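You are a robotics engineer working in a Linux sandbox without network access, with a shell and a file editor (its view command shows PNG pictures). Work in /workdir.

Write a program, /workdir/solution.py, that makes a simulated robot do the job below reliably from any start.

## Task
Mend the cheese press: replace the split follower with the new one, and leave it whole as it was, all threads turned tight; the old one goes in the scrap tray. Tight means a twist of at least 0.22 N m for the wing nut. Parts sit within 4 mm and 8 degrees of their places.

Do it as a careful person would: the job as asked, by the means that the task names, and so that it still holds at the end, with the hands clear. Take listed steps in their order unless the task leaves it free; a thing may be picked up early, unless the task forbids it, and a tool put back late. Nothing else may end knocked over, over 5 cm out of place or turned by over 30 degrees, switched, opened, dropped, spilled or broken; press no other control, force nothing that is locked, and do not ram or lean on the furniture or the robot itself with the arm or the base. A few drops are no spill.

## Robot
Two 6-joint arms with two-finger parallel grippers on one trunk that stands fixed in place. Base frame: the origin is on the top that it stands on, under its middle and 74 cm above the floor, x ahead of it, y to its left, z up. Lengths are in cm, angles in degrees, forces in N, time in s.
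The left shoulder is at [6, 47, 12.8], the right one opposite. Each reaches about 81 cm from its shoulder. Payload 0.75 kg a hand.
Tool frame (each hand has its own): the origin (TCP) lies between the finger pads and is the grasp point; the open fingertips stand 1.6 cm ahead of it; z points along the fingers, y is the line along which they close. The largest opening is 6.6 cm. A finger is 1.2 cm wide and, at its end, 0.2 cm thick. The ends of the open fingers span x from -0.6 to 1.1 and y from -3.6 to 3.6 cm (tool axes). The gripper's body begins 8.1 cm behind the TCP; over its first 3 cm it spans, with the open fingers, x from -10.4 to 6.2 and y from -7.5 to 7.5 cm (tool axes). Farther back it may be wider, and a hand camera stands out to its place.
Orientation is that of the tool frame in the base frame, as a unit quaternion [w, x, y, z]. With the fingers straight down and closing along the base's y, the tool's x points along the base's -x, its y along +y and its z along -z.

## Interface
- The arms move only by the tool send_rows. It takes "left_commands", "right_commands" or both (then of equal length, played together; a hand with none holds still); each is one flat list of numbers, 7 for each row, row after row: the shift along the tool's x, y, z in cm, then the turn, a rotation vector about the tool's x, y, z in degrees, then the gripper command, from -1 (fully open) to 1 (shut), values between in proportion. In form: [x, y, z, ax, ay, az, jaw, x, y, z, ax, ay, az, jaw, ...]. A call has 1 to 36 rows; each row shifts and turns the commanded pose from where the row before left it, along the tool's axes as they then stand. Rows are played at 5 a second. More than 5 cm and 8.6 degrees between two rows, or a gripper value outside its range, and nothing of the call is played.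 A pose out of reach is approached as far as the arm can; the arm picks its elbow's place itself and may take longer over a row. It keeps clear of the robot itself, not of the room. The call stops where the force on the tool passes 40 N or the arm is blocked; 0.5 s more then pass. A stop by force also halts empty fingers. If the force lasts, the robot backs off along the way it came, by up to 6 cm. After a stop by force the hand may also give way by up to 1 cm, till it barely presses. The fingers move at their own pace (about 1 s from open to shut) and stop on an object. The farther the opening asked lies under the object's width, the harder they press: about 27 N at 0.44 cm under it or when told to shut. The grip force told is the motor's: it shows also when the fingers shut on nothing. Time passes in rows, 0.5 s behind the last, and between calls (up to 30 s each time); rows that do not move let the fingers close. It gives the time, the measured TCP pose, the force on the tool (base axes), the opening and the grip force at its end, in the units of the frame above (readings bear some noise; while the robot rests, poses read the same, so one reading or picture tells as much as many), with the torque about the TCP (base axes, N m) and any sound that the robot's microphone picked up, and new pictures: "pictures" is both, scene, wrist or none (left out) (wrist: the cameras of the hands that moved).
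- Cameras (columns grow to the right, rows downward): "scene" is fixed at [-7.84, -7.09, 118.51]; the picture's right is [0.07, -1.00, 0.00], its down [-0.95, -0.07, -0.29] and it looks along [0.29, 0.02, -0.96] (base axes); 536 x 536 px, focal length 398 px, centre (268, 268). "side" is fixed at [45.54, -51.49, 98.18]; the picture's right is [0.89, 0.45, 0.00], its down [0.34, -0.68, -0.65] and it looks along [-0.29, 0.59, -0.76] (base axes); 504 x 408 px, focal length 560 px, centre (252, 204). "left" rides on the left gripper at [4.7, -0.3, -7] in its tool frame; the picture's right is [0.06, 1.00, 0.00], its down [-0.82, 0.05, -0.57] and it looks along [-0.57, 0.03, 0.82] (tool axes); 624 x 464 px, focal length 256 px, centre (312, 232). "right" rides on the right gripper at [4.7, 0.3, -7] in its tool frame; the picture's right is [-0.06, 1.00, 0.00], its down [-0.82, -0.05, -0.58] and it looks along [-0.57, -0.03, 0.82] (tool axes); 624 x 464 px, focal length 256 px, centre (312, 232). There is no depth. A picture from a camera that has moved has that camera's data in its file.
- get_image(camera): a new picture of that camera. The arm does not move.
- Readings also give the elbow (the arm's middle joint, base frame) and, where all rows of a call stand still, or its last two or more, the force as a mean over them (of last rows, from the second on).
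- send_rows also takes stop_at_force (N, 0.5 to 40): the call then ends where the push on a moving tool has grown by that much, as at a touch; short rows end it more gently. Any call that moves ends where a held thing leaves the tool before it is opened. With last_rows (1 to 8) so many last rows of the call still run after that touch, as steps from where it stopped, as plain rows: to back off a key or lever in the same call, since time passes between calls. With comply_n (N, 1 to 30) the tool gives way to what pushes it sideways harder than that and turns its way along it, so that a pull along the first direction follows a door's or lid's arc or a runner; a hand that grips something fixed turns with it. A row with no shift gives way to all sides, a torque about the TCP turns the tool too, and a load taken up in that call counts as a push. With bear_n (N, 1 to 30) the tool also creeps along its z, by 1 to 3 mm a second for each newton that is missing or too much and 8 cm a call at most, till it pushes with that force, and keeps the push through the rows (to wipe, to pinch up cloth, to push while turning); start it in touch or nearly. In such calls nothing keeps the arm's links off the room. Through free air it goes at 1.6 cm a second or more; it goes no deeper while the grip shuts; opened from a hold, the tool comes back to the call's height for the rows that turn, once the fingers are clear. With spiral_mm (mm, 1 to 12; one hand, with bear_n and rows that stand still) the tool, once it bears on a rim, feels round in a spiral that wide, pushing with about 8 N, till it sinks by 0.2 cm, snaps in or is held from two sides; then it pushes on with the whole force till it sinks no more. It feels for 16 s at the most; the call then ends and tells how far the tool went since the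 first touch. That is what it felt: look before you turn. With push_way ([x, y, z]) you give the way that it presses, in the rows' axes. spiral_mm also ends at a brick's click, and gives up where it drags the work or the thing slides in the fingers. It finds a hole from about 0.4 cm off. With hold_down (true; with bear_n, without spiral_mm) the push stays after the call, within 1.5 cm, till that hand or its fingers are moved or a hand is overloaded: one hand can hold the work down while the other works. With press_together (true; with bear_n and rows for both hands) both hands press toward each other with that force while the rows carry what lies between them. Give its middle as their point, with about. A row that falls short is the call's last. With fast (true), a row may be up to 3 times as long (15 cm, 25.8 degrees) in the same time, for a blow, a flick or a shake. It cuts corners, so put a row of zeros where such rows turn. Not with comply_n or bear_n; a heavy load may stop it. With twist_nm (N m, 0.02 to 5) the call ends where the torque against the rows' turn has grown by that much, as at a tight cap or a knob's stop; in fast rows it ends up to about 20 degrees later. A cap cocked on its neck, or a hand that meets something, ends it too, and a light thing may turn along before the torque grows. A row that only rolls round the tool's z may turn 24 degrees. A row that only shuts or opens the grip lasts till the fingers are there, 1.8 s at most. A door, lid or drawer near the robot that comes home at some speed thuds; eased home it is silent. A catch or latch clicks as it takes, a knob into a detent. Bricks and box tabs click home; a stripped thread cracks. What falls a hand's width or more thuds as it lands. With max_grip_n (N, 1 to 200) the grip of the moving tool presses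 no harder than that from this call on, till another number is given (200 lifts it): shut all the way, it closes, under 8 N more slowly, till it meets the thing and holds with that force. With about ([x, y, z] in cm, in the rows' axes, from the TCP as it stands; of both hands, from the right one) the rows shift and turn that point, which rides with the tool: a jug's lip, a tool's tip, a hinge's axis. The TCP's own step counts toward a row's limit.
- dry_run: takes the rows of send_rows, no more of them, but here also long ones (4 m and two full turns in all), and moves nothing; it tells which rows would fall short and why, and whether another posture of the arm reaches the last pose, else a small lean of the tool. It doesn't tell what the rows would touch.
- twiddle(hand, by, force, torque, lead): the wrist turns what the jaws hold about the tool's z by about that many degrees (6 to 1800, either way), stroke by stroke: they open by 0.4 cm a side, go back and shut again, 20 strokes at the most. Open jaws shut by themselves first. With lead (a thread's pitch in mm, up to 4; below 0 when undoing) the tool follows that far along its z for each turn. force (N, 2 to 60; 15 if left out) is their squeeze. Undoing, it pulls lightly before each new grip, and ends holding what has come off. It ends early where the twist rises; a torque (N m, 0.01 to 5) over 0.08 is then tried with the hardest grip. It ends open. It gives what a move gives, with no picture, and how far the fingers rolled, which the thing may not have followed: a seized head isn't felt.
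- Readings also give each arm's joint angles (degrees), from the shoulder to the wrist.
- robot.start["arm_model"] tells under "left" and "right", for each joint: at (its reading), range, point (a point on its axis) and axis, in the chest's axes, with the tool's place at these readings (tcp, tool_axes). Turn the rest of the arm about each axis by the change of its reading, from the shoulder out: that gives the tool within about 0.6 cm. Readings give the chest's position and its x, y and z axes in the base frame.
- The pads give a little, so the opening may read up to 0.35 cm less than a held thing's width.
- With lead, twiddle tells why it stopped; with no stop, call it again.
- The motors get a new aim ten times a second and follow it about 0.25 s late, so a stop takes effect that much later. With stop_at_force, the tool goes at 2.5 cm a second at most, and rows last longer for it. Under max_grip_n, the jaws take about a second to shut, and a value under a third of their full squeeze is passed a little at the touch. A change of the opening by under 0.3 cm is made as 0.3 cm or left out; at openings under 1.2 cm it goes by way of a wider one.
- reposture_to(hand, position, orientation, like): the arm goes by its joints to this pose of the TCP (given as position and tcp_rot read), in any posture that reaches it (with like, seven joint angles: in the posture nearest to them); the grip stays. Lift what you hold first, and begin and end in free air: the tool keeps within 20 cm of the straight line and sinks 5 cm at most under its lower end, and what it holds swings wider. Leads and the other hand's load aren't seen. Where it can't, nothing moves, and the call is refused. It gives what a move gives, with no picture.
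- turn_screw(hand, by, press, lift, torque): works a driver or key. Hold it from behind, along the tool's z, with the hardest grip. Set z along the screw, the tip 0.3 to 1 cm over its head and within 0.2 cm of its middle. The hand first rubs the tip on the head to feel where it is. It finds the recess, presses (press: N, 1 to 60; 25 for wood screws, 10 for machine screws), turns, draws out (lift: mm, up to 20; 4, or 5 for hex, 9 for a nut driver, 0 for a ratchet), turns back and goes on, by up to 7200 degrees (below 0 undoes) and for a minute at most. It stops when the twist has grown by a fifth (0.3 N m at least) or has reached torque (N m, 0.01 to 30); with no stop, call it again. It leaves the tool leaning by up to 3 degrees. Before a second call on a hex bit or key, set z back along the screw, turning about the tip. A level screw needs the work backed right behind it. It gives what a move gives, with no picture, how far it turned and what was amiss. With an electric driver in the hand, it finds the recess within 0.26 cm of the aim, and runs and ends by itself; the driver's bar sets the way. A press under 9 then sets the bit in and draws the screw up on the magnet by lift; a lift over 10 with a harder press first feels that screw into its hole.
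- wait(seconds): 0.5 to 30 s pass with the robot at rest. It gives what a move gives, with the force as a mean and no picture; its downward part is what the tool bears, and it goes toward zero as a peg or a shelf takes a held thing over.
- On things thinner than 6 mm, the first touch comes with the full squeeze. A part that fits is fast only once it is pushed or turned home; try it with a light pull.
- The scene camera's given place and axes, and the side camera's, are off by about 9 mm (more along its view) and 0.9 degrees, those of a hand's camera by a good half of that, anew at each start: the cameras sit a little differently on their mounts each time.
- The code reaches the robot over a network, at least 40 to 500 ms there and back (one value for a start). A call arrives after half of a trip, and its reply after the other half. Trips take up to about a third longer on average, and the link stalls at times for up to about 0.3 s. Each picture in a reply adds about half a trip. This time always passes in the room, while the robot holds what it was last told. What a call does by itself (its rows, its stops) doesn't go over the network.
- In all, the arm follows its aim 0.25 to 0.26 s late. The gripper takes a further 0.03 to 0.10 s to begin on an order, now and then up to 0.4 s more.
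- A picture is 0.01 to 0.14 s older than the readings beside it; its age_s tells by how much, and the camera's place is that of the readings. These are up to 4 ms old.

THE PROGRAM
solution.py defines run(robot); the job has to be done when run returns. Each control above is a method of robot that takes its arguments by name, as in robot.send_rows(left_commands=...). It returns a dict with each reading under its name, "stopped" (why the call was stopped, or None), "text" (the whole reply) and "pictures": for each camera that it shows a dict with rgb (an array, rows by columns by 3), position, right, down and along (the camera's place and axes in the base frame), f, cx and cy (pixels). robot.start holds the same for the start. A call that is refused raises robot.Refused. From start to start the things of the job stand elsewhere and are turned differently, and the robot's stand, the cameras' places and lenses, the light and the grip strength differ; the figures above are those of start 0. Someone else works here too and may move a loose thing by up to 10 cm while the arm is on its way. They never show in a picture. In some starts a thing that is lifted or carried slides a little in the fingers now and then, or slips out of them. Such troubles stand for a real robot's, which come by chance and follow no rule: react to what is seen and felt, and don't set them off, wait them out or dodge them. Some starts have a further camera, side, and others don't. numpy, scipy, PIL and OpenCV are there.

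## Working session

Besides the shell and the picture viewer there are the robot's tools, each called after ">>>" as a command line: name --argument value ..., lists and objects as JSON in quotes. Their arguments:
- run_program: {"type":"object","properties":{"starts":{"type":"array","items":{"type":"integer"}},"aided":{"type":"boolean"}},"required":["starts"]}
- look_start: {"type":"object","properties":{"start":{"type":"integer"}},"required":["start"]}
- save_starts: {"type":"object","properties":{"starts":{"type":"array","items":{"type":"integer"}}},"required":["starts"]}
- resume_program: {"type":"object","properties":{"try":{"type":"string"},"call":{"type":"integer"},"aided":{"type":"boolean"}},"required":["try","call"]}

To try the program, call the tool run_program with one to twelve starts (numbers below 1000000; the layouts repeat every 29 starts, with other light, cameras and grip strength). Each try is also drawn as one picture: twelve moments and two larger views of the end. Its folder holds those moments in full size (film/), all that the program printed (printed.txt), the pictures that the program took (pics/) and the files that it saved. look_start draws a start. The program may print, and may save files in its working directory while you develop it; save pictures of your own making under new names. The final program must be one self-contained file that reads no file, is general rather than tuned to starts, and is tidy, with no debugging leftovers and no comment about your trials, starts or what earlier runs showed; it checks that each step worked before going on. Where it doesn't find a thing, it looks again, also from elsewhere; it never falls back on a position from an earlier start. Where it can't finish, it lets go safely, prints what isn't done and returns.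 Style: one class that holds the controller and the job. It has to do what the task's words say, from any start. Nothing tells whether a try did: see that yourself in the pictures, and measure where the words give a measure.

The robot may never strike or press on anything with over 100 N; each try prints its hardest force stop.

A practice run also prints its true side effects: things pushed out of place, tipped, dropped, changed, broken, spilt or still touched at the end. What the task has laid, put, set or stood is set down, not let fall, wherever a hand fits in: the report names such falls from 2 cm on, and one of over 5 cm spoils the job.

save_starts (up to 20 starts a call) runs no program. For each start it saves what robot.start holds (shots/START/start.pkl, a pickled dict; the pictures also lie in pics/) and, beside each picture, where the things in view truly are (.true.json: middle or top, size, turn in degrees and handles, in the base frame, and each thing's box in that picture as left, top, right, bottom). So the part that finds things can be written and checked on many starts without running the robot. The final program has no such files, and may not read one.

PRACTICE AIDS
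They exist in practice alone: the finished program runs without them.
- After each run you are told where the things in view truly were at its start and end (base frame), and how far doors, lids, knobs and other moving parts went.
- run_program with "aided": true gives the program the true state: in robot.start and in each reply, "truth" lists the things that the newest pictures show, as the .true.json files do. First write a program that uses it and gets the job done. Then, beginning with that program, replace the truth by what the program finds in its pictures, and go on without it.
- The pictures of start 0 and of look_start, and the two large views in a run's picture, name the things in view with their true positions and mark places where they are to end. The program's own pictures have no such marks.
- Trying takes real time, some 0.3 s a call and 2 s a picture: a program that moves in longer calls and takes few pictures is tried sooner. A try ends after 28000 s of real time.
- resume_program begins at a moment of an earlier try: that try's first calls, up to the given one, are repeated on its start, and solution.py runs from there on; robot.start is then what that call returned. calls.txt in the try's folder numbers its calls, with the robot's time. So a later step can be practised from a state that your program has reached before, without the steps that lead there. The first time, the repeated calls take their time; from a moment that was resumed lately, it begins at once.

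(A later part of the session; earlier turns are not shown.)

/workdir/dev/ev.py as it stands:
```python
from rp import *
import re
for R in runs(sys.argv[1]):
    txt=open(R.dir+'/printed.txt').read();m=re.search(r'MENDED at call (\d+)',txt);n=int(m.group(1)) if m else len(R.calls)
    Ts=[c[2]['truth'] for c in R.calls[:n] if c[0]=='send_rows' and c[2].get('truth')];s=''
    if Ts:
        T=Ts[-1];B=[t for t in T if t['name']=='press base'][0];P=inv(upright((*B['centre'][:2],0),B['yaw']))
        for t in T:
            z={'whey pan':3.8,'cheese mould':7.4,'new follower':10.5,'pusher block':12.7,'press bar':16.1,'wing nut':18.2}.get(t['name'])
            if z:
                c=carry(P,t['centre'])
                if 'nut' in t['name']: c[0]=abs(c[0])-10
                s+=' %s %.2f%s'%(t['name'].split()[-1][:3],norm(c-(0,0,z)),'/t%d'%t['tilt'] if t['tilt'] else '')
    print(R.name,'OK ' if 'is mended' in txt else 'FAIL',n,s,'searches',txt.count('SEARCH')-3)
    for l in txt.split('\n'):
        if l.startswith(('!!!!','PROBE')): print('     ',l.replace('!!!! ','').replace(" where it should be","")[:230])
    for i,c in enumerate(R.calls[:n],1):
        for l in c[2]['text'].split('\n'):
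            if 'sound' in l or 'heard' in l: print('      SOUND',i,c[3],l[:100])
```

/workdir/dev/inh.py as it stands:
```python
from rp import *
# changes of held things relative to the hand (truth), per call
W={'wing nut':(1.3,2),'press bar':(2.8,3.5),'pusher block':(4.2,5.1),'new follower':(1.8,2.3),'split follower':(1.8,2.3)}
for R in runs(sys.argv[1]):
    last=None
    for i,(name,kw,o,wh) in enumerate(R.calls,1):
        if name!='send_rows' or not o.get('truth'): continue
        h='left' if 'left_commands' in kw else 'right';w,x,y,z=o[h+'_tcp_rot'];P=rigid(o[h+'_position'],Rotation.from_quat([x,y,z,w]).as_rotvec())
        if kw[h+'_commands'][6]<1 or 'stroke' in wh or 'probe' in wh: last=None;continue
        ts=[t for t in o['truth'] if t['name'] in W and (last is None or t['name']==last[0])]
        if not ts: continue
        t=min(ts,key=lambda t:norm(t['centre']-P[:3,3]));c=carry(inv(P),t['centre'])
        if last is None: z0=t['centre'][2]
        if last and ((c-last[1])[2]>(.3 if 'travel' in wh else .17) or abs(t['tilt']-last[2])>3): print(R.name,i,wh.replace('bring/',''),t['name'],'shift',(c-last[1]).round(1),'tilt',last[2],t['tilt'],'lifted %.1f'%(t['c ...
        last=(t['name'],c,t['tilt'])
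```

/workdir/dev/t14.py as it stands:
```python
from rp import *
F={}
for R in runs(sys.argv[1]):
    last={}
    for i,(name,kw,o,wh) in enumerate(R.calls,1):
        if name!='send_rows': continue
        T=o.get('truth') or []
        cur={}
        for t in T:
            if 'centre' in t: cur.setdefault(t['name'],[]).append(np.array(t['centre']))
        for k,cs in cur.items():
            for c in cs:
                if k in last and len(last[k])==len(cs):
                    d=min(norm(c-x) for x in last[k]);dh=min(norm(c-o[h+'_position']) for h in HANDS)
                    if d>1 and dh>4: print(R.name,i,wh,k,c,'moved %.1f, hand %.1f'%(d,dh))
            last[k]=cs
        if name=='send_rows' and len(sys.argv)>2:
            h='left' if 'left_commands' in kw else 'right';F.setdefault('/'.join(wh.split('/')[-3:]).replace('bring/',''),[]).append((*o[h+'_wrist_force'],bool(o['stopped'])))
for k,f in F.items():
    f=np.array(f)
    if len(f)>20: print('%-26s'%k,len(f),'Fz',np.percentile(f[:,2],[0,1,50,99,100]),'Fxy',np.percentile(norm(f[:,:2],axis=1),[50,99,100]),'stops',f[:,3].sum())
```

>>> run_program --starts '[42,45,49,51,52,53,54,56,57,59,60,62]' --aided true

```text
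start 42: the program ran to its end; ended at 690 s after 323 calls; force stops 0; side effects: none; picture: runs/016_start42/film.png
truly, at the start (base frame, cm): press base middle [10.7, 22.0, 9.3], turned 148.0 degrees; whey pan middle [10.7, 22.0, 3.8], turned 148.0 degrees; cheese mould middle [10.7, 22.0, 7.4], turned 148.0 degrees; new follower middle [16.8, -3.5, 1.6], turned -32.0 degrees; pusher block middle [10.7, 22.0, 12.7], turned 148.0 degrees; press bar middle [10.7, 22.0, 16.1], turned 148.0 degrees; wing nut middle [19.2, 16.6, 18.2], turned 148.0 degrees; wing nut middle [2.2, 27.3, 18.2], turned 148.0 degrees; split follower middle [10.7, 22.0, 10.5], turned 148.0 degrees; scrap top [9.0, -23.0, 0.4], turned 90.0 degrees
truly, at the end (base frame, cm): press base middle [10.7, 22.0, 9.3], turned 148.0 degrees; whey pan middle [10.7, 22.0, 3.8], turned 148.0 degrees; cheese mould middle [10.7, 22.0, 7.4], turned 148.0 degrees; new follower middle [15.9, -4.0, 1.6], turned -35.0 degrees; pusher block middle [31.9, 51.7, 2.5], turned -150.0 degrees; press bar middle [29.5, 30.1, 0.9], turned 105.0 degrees; wing nut middle [-9.9, 26.4, 1.2], turned -136.0 degrees; wing nut middle [23.8, 47.8, 1.2], turned 14.0 degrees; split follower middle [25.1, -2.3, 2.2], turned 101.0 degrees; scrap top [9.0, -23.0, 0.4], turned 90.0 degrees; scrap tray middle [9.0, -23.0, 1.3], turned 90.0 degrees

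start 45: the program ran to its end; ended at 1087 s after 579 calls; force stops 0; side effects: none; picture: runs/016_start45/film.png
truly, at the start (base frame, cm): press base middle [16.1, 21.6, 9.3], turned 80.0 degrees; whey pan middle [16.1, 21.6, 3.8], turned 80.0 degrees; cheese mould middle [16.1, 21.6, 7.4], turned 80.0 degrees; new follower middle [29.3, -25.3, 1.6], turned 151.0 degrees; pusher block middle [16.1, 21.6, 12.7], turned 80.0 degrees; press bar middle [16.1, 21.6, 16.1], turned 80.0 degrees; wing nut middle [14.4, 11.8, 18.2], turned 80.0 degrees; wing nut middle [17.8, 31.5, 18.2], turned 80.0 degrees; split follower middle [16.1, 21.6, 10.5], turned 80.0 degrees; scrap top [9.0, -23.0, 0.4], turned 90.0 degrees
truly, at the end (base frame, cm): press base middle [16.1, 21.7, 9.3], turned 80.0 degrees; whey pan middle [16.1, 21.7, 3.8], turned 80.0 degrees; cheese mould middle [16.1, 21.6, 7.4], turned 80.0 degrees; new follower middle [16.1, 21.6, 10.5], turned 106.0 degrees; pusher block middle [16.1, 21.7, 12.7], turned 92.0 degrees; press bar middle [16.1, 21.7, 16.1], turned 80.0 degrees; wing nut middle [14.4, 11.8, 18.2], turned -123.0 degrees; wing nut middle [17.7, 31.5, 18.2], turned 124.0 degrees; split follower middle [9.1, -23.8, 2.0], turned 150.0 degrees; scrap top [9.0, -23.0, 0.4], turned 90.0 degrees; scrap tray middle [9.0, -23.0, 1.3], turned 90.0 degrees

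start 49: the program ran to its end; ended at 1025 s after 583 calls; force stops 0; side effects: none; picture: runs/016_start49/film.png
truly, at the start (base frame, cm): press base middle [15.8, 20.2, 9.3], turned 108.0 degrees; whey pan middle [15.8, 20.2, 3.8], turned 108.0 degrees; cheese mould middle [15.8, 20.2, 7.4], turned 108.0 degrees; new follower middle [20.1, -14.4, 1.6], turned -85.0 degrees; pusher block middle [15.8, 20.2, 12.7], turned 108.0 degrees; press bar middle [15.8, 20.2, 16.1], turned 108.0 degrees; wing nut middle [18.9, 10.7, 18.2], turned 108.0 degrees; wing nut middle [12.6, 29.7, 18.2], turned 108.0 degrees; split follower middle [15.8, 20.2, 10.5], turned 108.0 degrees; scrap top [4.0, -18.0, 0.4], turned 90.0 degrees
truly, at the end (base frame, cm): press base middle [15.7, 20.2, 9.3], turned 108.0 degrees; whey pan middle [15.7, 20.2, 3.8], turned 108.0 degrees; cheese mould middle [15.7, 20.2, 7.4], turned 108.0 degrees; new follower middle [15.8, 20.2, 10.5], turned -130.0 degrees; pusher block middle [15.7, 20.1, 12.7], turned 105.0 degrees; press bar middle [15.7, 20.3, 16.1], turned 108.0 degrees; wing nut middle [18.9, 10.7, 18.2], turned -139.0 degrees; wing nut middle [12.6, 29.7, 18.2], turned -69.0 degrees; split follower middle [4.8, -18.0, 2.0], turned 91.0 degrees; scrap top [4.0, -18.0, 0.4], turned 90.0 degrees

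start 51: the program ran to its end; ended at 569 s after 331 calls; force stops 0; side effects: none; picture: runs/016_start51/film.png
truly, at the start (base frame, cm): press base middle [10.9, 26.2, 9.3], turned 32.0 degrees; whey pan middle [10.9, 26.2, 3.8], turned 32.0 degrees; cheese mould middle [10.9, 26.2, 7.4], turned 32.0 degrees; new follower middle [20.2, 4.0, 1.6], turned 87.0 degrees; pusher block middle [10.9, 26.2, 12.7], turned 32.0 degrees; press bar middle [10.9, 26.2, 16.1], turned 32.0 degrees; wing nut middle [2.5, 20.8, 18.2], turned 32.0 degrees; wing nut middle [19.4, 31.5, 18.2], turned 32.0 degrees; split follower middle [10.9, 26.2, 10.5], turned 32.0 degrees; scrap top [4.0, -18.0, 0.4], turned 90.0 degrees
truly, at the end (base frame, cm): press base middle [10.9, 26.2, 9.3], turned 33.0 degrees; whey pan middle [10.9, 26.2, 3.8], turned 33.0 degrees; cheese mould middle [10.9, 26.2, 7.4], turned 33.0 degrees; new follower middle [10.9, 26.1, 10.5], turned 58.0 degrees; pusher block middle [11.0, 26.3, 12.7], turned 29.0 degrees; press bar middle [26.9, 53.2, 0.9], turned 89.0 degrees; wing nut middle [28.5, 19.3, 1.2], turned 119.0 degrees; wing nut middle [24.3, 15.4, 1.2], turned 135.0 degrees; split follower middle [3.9, -18.1, 2.0], turned 15.0 degrees; scrap top [4.0, -18.0, 0.4], turned 90.0 degrees

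start 52: the program ran to its end; ended at 1112 s after 595 calls; force stops 0; side effects: none; picture: runs/016_start52/film.png
truly, at the start (base frame, cm): press base middle [6.3, 21.6, 9.3], turned 60.0 degrees; whey pan middle [6.3, 21.6, 3.8], turned 60.0 degrees; cheese mould middle [6.3, 21.6, 7.4], turned 60.0 degrees; new follower middle [17.1, -1.8, 1.6], turned 155.0 degrees; pusher block middle [6.3, 21.6, 12.7], turned 60.0 degrees; press bar middle [6.3, 21.6, 16.1], turned 60.0 degrees; wing nut middle [1.3, 13.0, 18.2], turned 60.0 degrees; wing nut middle [11.4, 30.3, 18.2], turned 60.0 degrees; split follower middle [6.3, 21.6, 10.5], turned 60.0 degrees; scrap top [4.0, -18.0, 0.4], turned 90.0 degrees
truly, at the end (base frame, cm): press base middle [6.3, 21.9, 9.3], turned 60.0 degrees; whey pan middle [6.3, 21.9, 3.8], turned 60.0 degrees; cheese mould middle [6.2, 22.0, 7.4], turned 60.0 degrees; new follower middle [6.2, 22.0, 10.5], turned 110.0 degrees; pusher block middle [6.2, 21.9, 12.7], turned 32.0 degrees; press bar middle [6.2, 22.0, 16.1], turned 61.0 degrees; wing nut middle [1.3, 13.2, 18.2], turned -37.0 degrees; wing nut middle [11.2, 30.6, 18.2], turned 98.0 degrees; split follower middle [5.2, -18.7, 2.0], turned 75.0 degrees; scrap top [4.0, -18.0, 0.4], turned 90.0 degrees

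start 53: the program ran to its end; ended at 1005 s after 571 calls; force stops 0; side effects: none; picture: runs/016_start53/film.png
truly, at the start (base frame, cm): press base middle [14.8, 24.0, 9.3], turned 92.0 degrees; whey pan middle [14.8, 24.0, 3.8], turned 92.0 degrees; cheese mould middle [14.8, 24.0, 7.4], turned 92.0 degrees; new follower middle [24.7, -6.5, 1.6], turned -131.0 degrees; pusher block middle [14.8, 24.0, 12.7], turned 92.0 degrees; press bar middle [14.8, 24.0, 16.1], turned 92.0 degrees; wing nut middle [15.1, 14.0, 18.2], turned 92.0 degrees; wing nut middle [14.4, 34.0, 18.2], turned 92.0 degrees; split follower middle [14.8, 24.0, 10.5], turned 92.0 degrees; scrap top [4.0, -18.0, 0.4], turned 90.0 degrees
truly, at the end (base frame, cm): press base middle [14.7, 24.1, 9.3], turned 92.0 degrees; whey pan middle [14.7, 24.0, 3.8], turned 92.0 degrees; cheese mould middle [14.7, 24.0, 7.4], turned 92.0 degrees; new follower middle [14.7, 24.1, 10.5], turned -132.0 degrees; pusher block middle [14.7, 24.0, 12.7], turned 92.0 degrees; press bar middle [14.7, 24.1, 16.1], turned 92.0 degrees; wing nut middle [15.0, 14.1, 18.2], turned -119.0 degrees; wing nut middle [14.5, 34.1, 18.2], turned 141.0 degrees; split follower middle [4.0, -18.0, 2.0], turned -150.0 degrees; scrap top [4.0, -18.0, 0.4], turned 90.0 degrees

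start 54: the program ran to its end; ended at 1149 s after 594 calls; force stops 0; side effects: none; picture: runs/016_start54/film.png
truly, at the start (base frame, cm): press base middle [20.3, 16.2, 9.3], turned 84.0 degrees; whey pan middle [20.3, 16.2, 3.8], turned 84.0 degrees; cheese mould middle [20.3, 16.2, 7.4], turned 84.0 degrees; new follower middle [21.9, -18.3, 1.6], turned -98.0 degrees; pusher block middle [20.3, 16.2, 12.7], turned 84.0 degrees; press bar middle [20.3, 16.2, 16.1], turned 84.0 degrees; wing nut middle [19.2, 6.2, 18.2], turned 84.0 degrees; wing nut middle [21.4, 26.1, 18.2], turned 84.0 degrees; split follower middle [20.3, 16.2, 10.5], turned 84.0 degrees; scrap top [4.0, -18.0, 0.4], turned 90.0 degrees
truly, at the end (base frame, cm): press base middle [20.2, 16.3, 9.3], turned 84.0 degrees; whey pan middle [20.2, 16.3, 3.8], turned 84.0 degrees; cheese mould middle [20.2, 16.3, 7.4], turned 84.0 degrees; new follower middle [20.2, 16.2, 10.5], turned -99.0 degrees; pusher block middle [20.1, 16.2, 12.7], turned 75.0 degrees; press bar middle [20.2, 16.1, 16.1], turned 84.0 degrees; wing nut middle [19.1, 6.3, 18.2], turned -90.0 degrees; wing nut middle [21.3, 26.2, 18.2], turned 108.0 degrees; split follower middle [3.8, -18.7, 2.0], turned 135.0 degrees; scrap top [4.0, -18.0, 0.4], turned 90.0 degrees

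start 56: the program ran to its end; ended at 1096 s after 636 calls; force stops 0; side effects: none; picture: runs/016_start56/film.png
truly, at the start (base frame, cm): press base middle [16.5, 8.0, 9.3], turned 87.0 degrees; whey pan middle [16.5, 8.0, 3.8], turned 87.0 degrees; cheese mould middle [16.5, 8.0, 7.4], turned 87.0 degrees; new follower middle [24.8, -16.7, 1.6], turned -14.0 degrees; pusher block middle [16.5, 8.0, 12.7], turned 87.0 degrees; press bar middle [16.5, 8.0, 16.1], turned 87.0 degrees; wing nut middle [15.9, -2.0, 18.2], turned 87.0 degrees; wing nut middle [17.1, 18.0, 18.2], turned 87.0 degrees; split follower middle [16.5, 8.0, 10.5], turned 87.0 degrees; scrap top [4.0, -18.0, 0.4], turned 90.0 degrees; scrap tray middle [4.0, -18.0, 1.3], turned 90.0 degrees
truly, at the end (base frame, cm): press base middle [16.5, 8.0, 9.3], turned 87.0 degrees; whey pan middle [16.5, 8.0, 3.8], turned 87.0 degrees; cheese mould middle [16.5, 7.9, 7.4], turned 87.0 degrees; new follower middle [16.5, 7.8, 10.5], turned 3.0 degrees; pusher block middle [16.6, 7.6, 12.7], turned 76.0 degrees; press bar middle [16.6, 7.8, 16.1], turned 87.0 degrees; wing nut middle [15.9, -2.0, 18.2], turned 166.0 degrees; wing nut middle [17.1, 17.9, 18.2], turned -85.0 degrees; split follower middle [3.9, -18.1, 2.0], turned 121.0 degrees; scrap top [4.0, -18.0, 0.4], turned 90.0 degrees

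start 57: the program ran to its end; ended at 1014 s after 587 calls; force stops 0; side effects: none; picture: runs/016_start57/film.png
truly, at the start (base frame, cm): press base middle [18.1, 16.3, 9.3], turned 75.0 degrees; whey pan middle [18.1, 16.3, 3.8], turned 75.0 degrees; cheese mould middle [18.1, 16.3, 7.4], turned 75.0 degrees; new follower middle [29.9, -14.4, 1.6], turned 17.0 degrees; pusher block middle [18.1, 16.3, 12.7], turned 75.0 degrees; press bar middle [18.1, 16.3, 16.1], turned 75.0 degrees; wing nut middle [15.6, 6.6, 18.2], turned 75.0 degrees; wing nut middle [20.7, 25.9, 18.2], turned 75.0 degrees; split follower middle [18.1, 16.3, 10.5], turned 75.0 degrees; scrap top [9.0, -23.0, 0.4], turned 90.0 degrees
truly, at the end (base frame, cm): press base middle [18.0, 16.3, 9.3], turned 75.0 degrees; whey pan middle [18.0, 16.3, 3.8], turned 75.0 degrees; cheese mould middle [18.0, 16.3, 7.4], turned 75.0 degrees; new follower middle [18.1, 16.3, 10.5], turned -13.0 degrees; pusher block middle [18.0, 16.3, 12.7], turned 77.0 degrees; press bar middle [18.1, 16.3, 16.1], turned 75.0 degrees; wing nut middle [15.5, 6.6, 18.2], turned -170.0 degrees; wing nut middle [20.6, 26.0, 18.2], turned 114.0 degrees; split follower middle [8.9, -23.2, 2.0], turned 165.0 degrees; scrap top [9.0, -23.0, 0.4], turned 90.0 degrees; scrap tray middle [9.0, -23.0, 1.3], turned 90.0 degrees

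start 59: the program ran to its end; ended at 602 s after 325 calls; force stops 0; side effects: none; picture: runs/016_start59/film.png
truly, at the start (base frame, cm): press base middle [19.6, 11.7, 9.3], turned 93.0 degrees; whey pan middle [19.6, 11.7, 3.8], turned 93.0 degrees; cheese mould middle [19.6, 11.7, 7.4], turned 93.0 degrees; new follower middle [21.8, -20.4, 1.6], turned 35.0 degrees; pusher block middle [19.6, 11.7, 12.7], turned 93.0 degrees; press bar middle [19.6, 11.7, 16.1], turned 93.0 degrees; wing nut middle [20.2, 1.7, 18.2], turned 93.0 degrees; wing nut middle [19.1, 21.6, 18.2], turned 93.0 degrees; split follower middle [19.6, 11.7, 10.5], turned 93.0 degrees; scrap top [4.0, -23.0, 0.4], turned 90.0 degrees
truly, at the end (base frame, cm): press base middle [19.6, 11.7, 9.3], turned 93.0 degrees; whey pan middle [19.6, 11.7, 3.8], turned 93.0 degrees; cheese mould middle [19.6, 11.6, 7.4], turned 93.0 degrees; new follower middle [19.8, 11.6, 10.5], turned 39.0 degrees; pusher block middle [19.7, 11.6, 12.7], turned 78.0 degrees; press bar middle [4.1, 26.4, 0.9], turned 30.0 degrees; wing nut middle [23.8, 42.2, 1.2], turned 15.0 degrees; wing nut middle [25.9, 34.1, 1.2], turned -76.0 degrees; split follower middle [3.1, -23.9, 2.0], turned 149.0 degrees; scrap top [4.0, -23.0, 0.4], turned 90.0 degrees

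start 60: the program ran to its end; ended at 1037 s after 616 calls; force stops 0; side effects: none; picture: runs/016_start60/film.png
truly, at the start (base frame, cm): press base middle [19.0, 5.5, 9.3], turned 103.0 degrees; whey pan middle [19.0, 5.5, 3.8], turned 103.0 degrees; cheese mould middle [19.0, 5.5, 7.4], turned 103.0 degrees; new follower middle [31.2, -20.5, 1.6], turned 18.0 degrees; pusher block middle [19.0, 5.5, 12.7], turned 103.0 degrees; press bar middle [19.0, 5.5, 16.1], turned 103.0 degrees; wing nut middle [21.2, -4.2, 18.2], turned 103.0 degrees; wing nut middle [16.7, 15.2, 18.2], turned 103.0 degrees; split follower middle [19.0, 5.5, 10.5], turned 103.0 degrees; scrap top [9.0, -23.0, 0.4], turned 90.0 degrees; scrap tray middle [9.0, -23.0, 1.3], turned 90.0 degrees
truly, at the end (base frame, cm): press base middle [19.0, 5.4, 9.3], turned 102.0 degrees; whey pan middle [19.0, 5.4, 3.8], turned 102.0 degrees; cheese mould middle [19.0, 5.4, 7.4], turned 102.0 degrees; new follower middle [19.0, 5.3, 10.5], turned 47.0 degrees; pusher block middle [19.1, 5.3, 12.7], turned 103.0 degrees; press bar middle [19.0, 5.3, 16.1], turned 103.0 degrees; wing nut middle [21.1, -4.4, 18.2], turned 168.0 degrees; wing nut middle [16.9, 15.1, 18.2], turned -92.0 degrees; split follower middle [9.0, -22.9, 2.0], turned 104.0 degrees; scrap top [9.0, -23.0, 0.4], turned 90.0 degrees; scrap tray middle [9.0, -23.0, 1.3], turned 90.0 degrees

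start 62: the program ran to its end; ended at 1021 s after 569 calls; force stops 0; side effects: none; picture: runs/016_start62/film.png
truly, at the start (base frame, cm): press base middle [17.8, -5.9, 9.3], turned -88.0 degrees; whey pan middle [17.8, -5.9, 3.8], turned -88.0 degrees; cheese mould middle [17.8, -5.9, 7.4], turned -88.0 degrees; new follower middle [4.4, 28.4, 1.6], turned 64.0 degrees; pusher block middle [17.8, -5.9, 12.7], turned -88.0 degrees; press bar middle [17.8, -5.9, 16.1], turned -88.0 degrees; wing nut middle [17.5, 4.1, 18.2], turned -88.0 degrees; wing nut middle [18.1, -15.9, 18.2], turned -88.0 degrees; split follower middle [17.8, -5.9, 10.5], turned -88.0 degrees; scrap top [21.0, 23.0, 0.4], turned -90.0 degrees; leaflet middle [45.7, 3.3, 13.3], turned -94.0 degrees; scrap tray middle [21.0, 23.0, 1.3], turned -90.0 degrees
truly, at the end (base frame, cm): press base middle [17.8, -5.8, 9.3], turned -88.0 degrees; whey pan middle [17.8, -5.8, 3.8], turned -88.0 degrees; cheese mould middle [17.8, -5.8, 7.4], turned -88.0 degrees; new follower middle [17.7, -5.8, 10.5], turned 94.0 degrees; pusher block middle [17.8, -5.8, 12.7], turned -90.0 degrees; press bar middle [17.9, -5.7, 16.1], turned -88.0 degrees; wing nut middle [17.5, 4.2, 18.2], turned 123.0 degrees; wing nut middle [18.2, -15.8, 18.2], turned 31.0 degrees; split follower middle [21.0, 23.1, 2.0], turned -92.0 degrees; scrap top [21.0, 23.0, 0.4], turned -90.0 degrees; scrap tray middle [21.0, 23.0, 1.3], turned -90.0 degrees
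```

```bash
cd /workdir/dev; export OMP_NUM_THREADS=1; python3 ev.py '016*'; for s in 42 51 59; do echo == $s; grep -n -E '!!!!|Stopped|Setback' ../runs/016_start$s/printed.txt | cut -c1-250; done
```

```text
016_start42 FAIL 323  pan 0.00 mou 0.00 fol 27.97 blo 37.89 bar 25.50 nut 20.90 nut 34.28 searches 12
      Setback 271 the split follower slipped out of the fingers
      Setback 283 the right hand met something
      Setback 288 the split follower isn't seen
      Setback 301 the right hand met something
      Setback 313 the right hand met something
      Setback 320 the split follower isn't seen
      Unfinished 320 the split follower isn't seen
016_start45 OK  579  pan 0.00 mou 0.10 fol 0.10 blo 0.00 bar 0.00 nut 0.06 nut 0.14 searches 6
016_start49 OK  583  pan 0.00 mou 0.00 fol 0.10 blo 0.10 bar 0.10 nut 0.11 nut 0.01 searches 4
016_start51 FAIL 331  pan 0.00 mou 0.00 fol 0.10 blo 0.14 bar 34.87 nut 22.94 nut 24.04 searches 2
      Unfinished 329 the bar can't be brought to the press
016_start52 OK  595  pan 0.00 mou 0.14 fol 0.14 blo 0.10 bar 0.14 nut 0.04 nut 0.11 searches 5
016_start53 OK  571  pan 0.10 mou 0.10 fol 0.00 blo 0.10 bar 0.00 nut 0.05 nut 0.15 searches 4
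016_start54 OK  594  pan 0.00 mou 0.00 fol 0.10 blo 0.14 bar 0.20 nut 0.08 nut 0.07 searches 5
      Setback 294 the new follower slipped out of the fingers
016_start56 OK  636  pan 0.00 mou 0.10 fol 0.20 blo 0.41 bar 0.22 nut 0.08 nut 0.12 searches 10
      Setback 273 the new follower isn't seen
016_start57 OK  587  pan 0.00 mou 0.00 fol 0.10 blo 0.00 bar 0.10 nut 0.10 nut 0.04 searches 5
016_start59 FAIL 325  pan 0.00 mou 0.10 fol 0.22 blo 0.14 bar 26.22 nut 27.06 nut 22.13 searches 8
      Unfinished 323 the bar can't be brought to the press
016_start60 OK  616  pan 0.00 mou 0.00 fol 0.10 blo 0.14 bar 0.10 nut 0.03 nut 0.08 searches 1
016_start62 OK  569  pan 0.00 mou 0.00 fol 0.10 blo 0.00 bar 0.14 nut 0.05 nut 0.05 searches 3
== 42
339:!!!! Setback 271 the split follower slipped out of the fingers
340:Setback: the split follower slipped out of the fingers.
358:!!!! Setback 283 the right hand met something
359:Setback: the right hand met something.
367:!!!! Setback 288 the split follower isn't seen where it should be
368:Setback: the split follower isn't seen where it should be.
386:!!!! Setback 301 the right hand met something
387:Setback: the right hand met something.
403:!!!! Setback 313 the right hand met something
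404:Setback: the right hand met something.
415:!!!! Setback 320 the split follower isn't seen where it should be
416:Setback: the split follower isn't seen where it should be.
417:!!!! Unfinished 320 the split follower isn't seen where it should be
418:Stopped, as the split follower isn't seen where it should be. Not done: put the split follower in the scrap tray; fit the new follower; fit the block; fit the bar; fit the first nut; run the first nut down; fit the second nut; tighten the second 
== 51
400:!!!! Unfinished 329 the bar can't be brought to the press
401:Stopped, as the bar can't be brought to the press. Not done: fit the bar; fit the first nut; run the first nut down; fit the second nut; tighten the second nut; tighten the first nut; make sure that the second nut is still tight; look the press o
== 59
412:!!!! Unfinished 323 the bar can't be brought to the press
413:Stopped, as the bar can't be brought to the press. Not done: fit the bar; fit the first nut; run the first nut down; fit the second nut; tighten the second nut; tighten the first nut; make sure that the second nut is still tight; look the press o
```

```bash
cd /workdir/dev; export OMP_NUM_THREADS=1; cat rp.py; cat show.sh; cat tl.py; cat chg.py; cat ov.py; python3 t14.py '016*'; python3 inh.py '016*' | tail -30
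```

```text
"""Offline access to logged runs."""
import glob,pickle,sys,time,json
from lv import grid,zoom
exec(''.join(open(f).read() for f in sorted(glob.glob('/workdir/src/[a-z]_*.py'))))
exec(open('/workdir/dev/harness.py').read())
class Run:
    def __init__(s,name):
        s.dir=sorted(glob.glob('/workdir/runs/'+name))[0];s.name=s.dir.split('/')[-1]
        s.start,s.calls,s.snaps,s.after=(*pickle.load(open(s.dir+'/log.pkl','rb')),{})[:4]
    def rgb(s,n,c):
        fs=sorted(glob.glob(f'{s.dir}/pics/*_{c}.png'),key=lambda f:int(f.split('/')[-1].split('_')[0]))
        return cv2.imread(fs[sum(c in x[2]['pictures'] for x in s.calls[:n])])[...,::-1].copy()
    def view(s,n):
        (c,p),=s.calls[n-1][2]['pictures'].items();return make_view(c,dict(p,rgb=s.rgb(n,c)))
    def truth(s,n): return s.calls[n-1][2].get('truth')
    def at(s,n=None):
        sn=s.snaps[-1] if n is None else [x for x in s.snaps if x[0]==n][0]
        J=PressMender(SimpleNamespace(start=s.start));J.restore(sn[3]);J.table,J.clutter,J.spots=sn[4:7];J.spots=dict(J.spots)
        for k in SOLIDS:
            if J.nodes[k].solids: J.nodes[k].solids=SOLIDS[k]
        return J,(s.view(sn[0]) if sn[1] else None)
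def runs(pat): return [Run(d.split('/')[-1]) for d in sorted(glob.glob('/workdir/runs/'+pat),key=lambda d:(d.split('/')[-1][:3],int(d.split('start')[-1]))) if glob.glob(d+'/log.pkl')]
def draw(J,v,sc=1,crop=None,txt=None,names=None):
    im=zoom((v.image-15).clip(0,255).astype(np.uint8),sc,crop,txt);o=np.array(crop[:2]) if crop else 0
    for p in (J.edges(v,names or list(J.nodes)).pixel-o+.5)*sc-.5: cv2.circle(im,tuple((p*16).round().astype(int)),12,(0,255,255),-1,cv2.LINE_AA,4)
    return im
#!/bin/bash
# show.sh run from to [name]
python3 - "$@" <<'PY'
import sys,re,glob
run,a,b=sys.argv[1],int(sys.argv[2]),int(sys.argv[3]);names=sys.argv[4:];n=0
for l in open(glob.glob('/workdir/runs/'+run)[0]+'/printed.txt'):
    l=l.rstrip();m=re.match(r' *(?:FIT )?(\d+) ',l)
    if m: n=int(m.group(1))
    if not a<=n<=b or not l.strip(): continue
    if 'FIT' in l:
        p=l.split(' | ');d=eval(p[0][p[0].index('{'):])
        l=p[0][:p[0].index('{')]+' '.join(f'{k[:5].strip()}:{v*100:.0f}' for k,v in d.items())+' '+' '.join(x for x in p[1:] if x.startswith(tuple(names+['base'])))
    print(re.sub(r' +',' ',l).replace('bring/','').replace('[ ','[').replace(' ]',']'))
PY
from rp import *
# tl.py run from to thing
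R=Run(sys.argv[1]);a,b=int(sys.argv[2]),int(sys.argv[3])
import re
for i,(name,kw,o,wh) in enumerate(R.calls[a-1:b],a):
    if name!='send_rows': continue
    h='left' if 'left_commands' in kw else 'right';p=np.array(o[h+'_position']);T=o.get('truth') or []
    rows=np.array(kw[h+'_commands']).reshape(-1,7)
    s=' | '.join('%s %s %.0f t%s'%(t['name'].split()[-1][:3],t['centre'],t['yaw'],t['tilt']) for t in T if any(n in t['name'] for n in sys.argv[4:]) and 'centre' in t)
    snd=[l for l in o['text'].split('\n') if 'sound' in l or 'heard' in l]
    print(re.sub(' +',' ',' '.join(map(str,(i,'/'.join(w[:5] for w in wh.split('/')[-2:]),h[0],'%.0f'%rows[:,5].sum(),p.round(1),'F',np.round(o[h+'_wrist_force']).astype(int),'T',o[h+'_ft_torque'][2],'w',o[h+'_gripper_width'],'|',s,(o['stopped'] or '')[:90],*snd)))).replace('[ ','[').replace(',',''))
from rp import *
# chg.py run from to things...: lines only where a true position changes
R=Run(sys.argv[1]);a,b=int(sys.argv[2]),int(sys.argv[3]);last=None
for i,(name,kw,o,wh) in enumerate(R.calls[a-1:b],a):
    if name!='send_rows': continue
    h='left' if 'left_commands' in kw else 'right';T=o['truth'];B=[t for t in T if t['name']=='press base'][0]
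    s=' '.join('%s %.1f,%.1f%s'%(t['name'].split()[-1][:3],*t['centre'][:2],'/t%d'%t['tilt'] if t['tilt'] else '') for t in T if any(n in t['name'] for n in sys.argv[4:]) and norm(np.subtract(t['centre'],B['centre'])[:2])<1)
    if s!=last: print(i,'/'.join(w[:4] for w in wh.split('/')[-3:]),h[0],'z%.1f'%o[h+'_position'][2],s)
    last=s
from rp import *
# ov.py cols run:call,call ...   overlay of the model as the run had it after that picture
ims=[]
for a in sys.argv[2:]:
    r,ns=a.split(':');R=Run(r)
    for n in map(int,ns.split(',')):
        J,v=R.at(n)
        if n in R.after: J.restore(R.after[n])
        else: J.recognise(v,[v.eye.split()[0]])
        ims.append(cv2.resize(draw(J,v,1,None,f'{r} {n}'),(468,348),interpolation=cv2.INTER_AREA))
grid(ims,int(sys.argv[1]))
016_start42 271 bring/put/reach/travel split follower [25.9 -1.9  2.2] moved 7.3, hand 9.8
016_start54 294 bring/put/reach/travel new follower [20.6 -9.8  1.6] moved 9.0, hand 8.0
016_start56 272 bring/take/move new follower [ 26.2 -26.    1.6] moved 9.4, hand 10.5
016_start42 271 put/reach/travel split follower shift [-4.9  0.   6.9] tilt 0 8 lifted 0.6 w 0.0 Fz -1.2 stopped in row 9 (right hand): the held thing left the tool; the comma
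016_start45 305 put/insert/reach/travel new follower shift [-0.3 -0.2  0.6] tilt 0 1 lifted 12.8 w 2.03 Fz 0.5 
016_start54 294 put/reach/travel new follower shift [ 1.9 -3.3  5.8] tilt 1 0 lifted 0.0 w 0.0 Fz -2.3 stopped in row 9 (right hand): the held thing left the tool; the comma
016_start56 423 put/insert/lower/move wing nut shift [ 0.  -0.  -0.1] tilt 0 4 lifted 18.4 w 1.66 Fz 9.6 
016_start56 425 put/lower/move wing nut shift [0.1 0.  0. ] tilt 4 0 lifted 17.8 w 1.66 Fz 4.5 
016_start59 304 take/rise/move pusher block shift [ 0.  -0.   1.2] tilt 0 0 lifted 0.7 w 4.64 Fz -1.6 
016_start59 305 put/insert/reach/travel pusher block shift [ 0.2 -0.   0.3] tilt 0 3 lifted 12.0 w 4.64 Fz 6.6 
```

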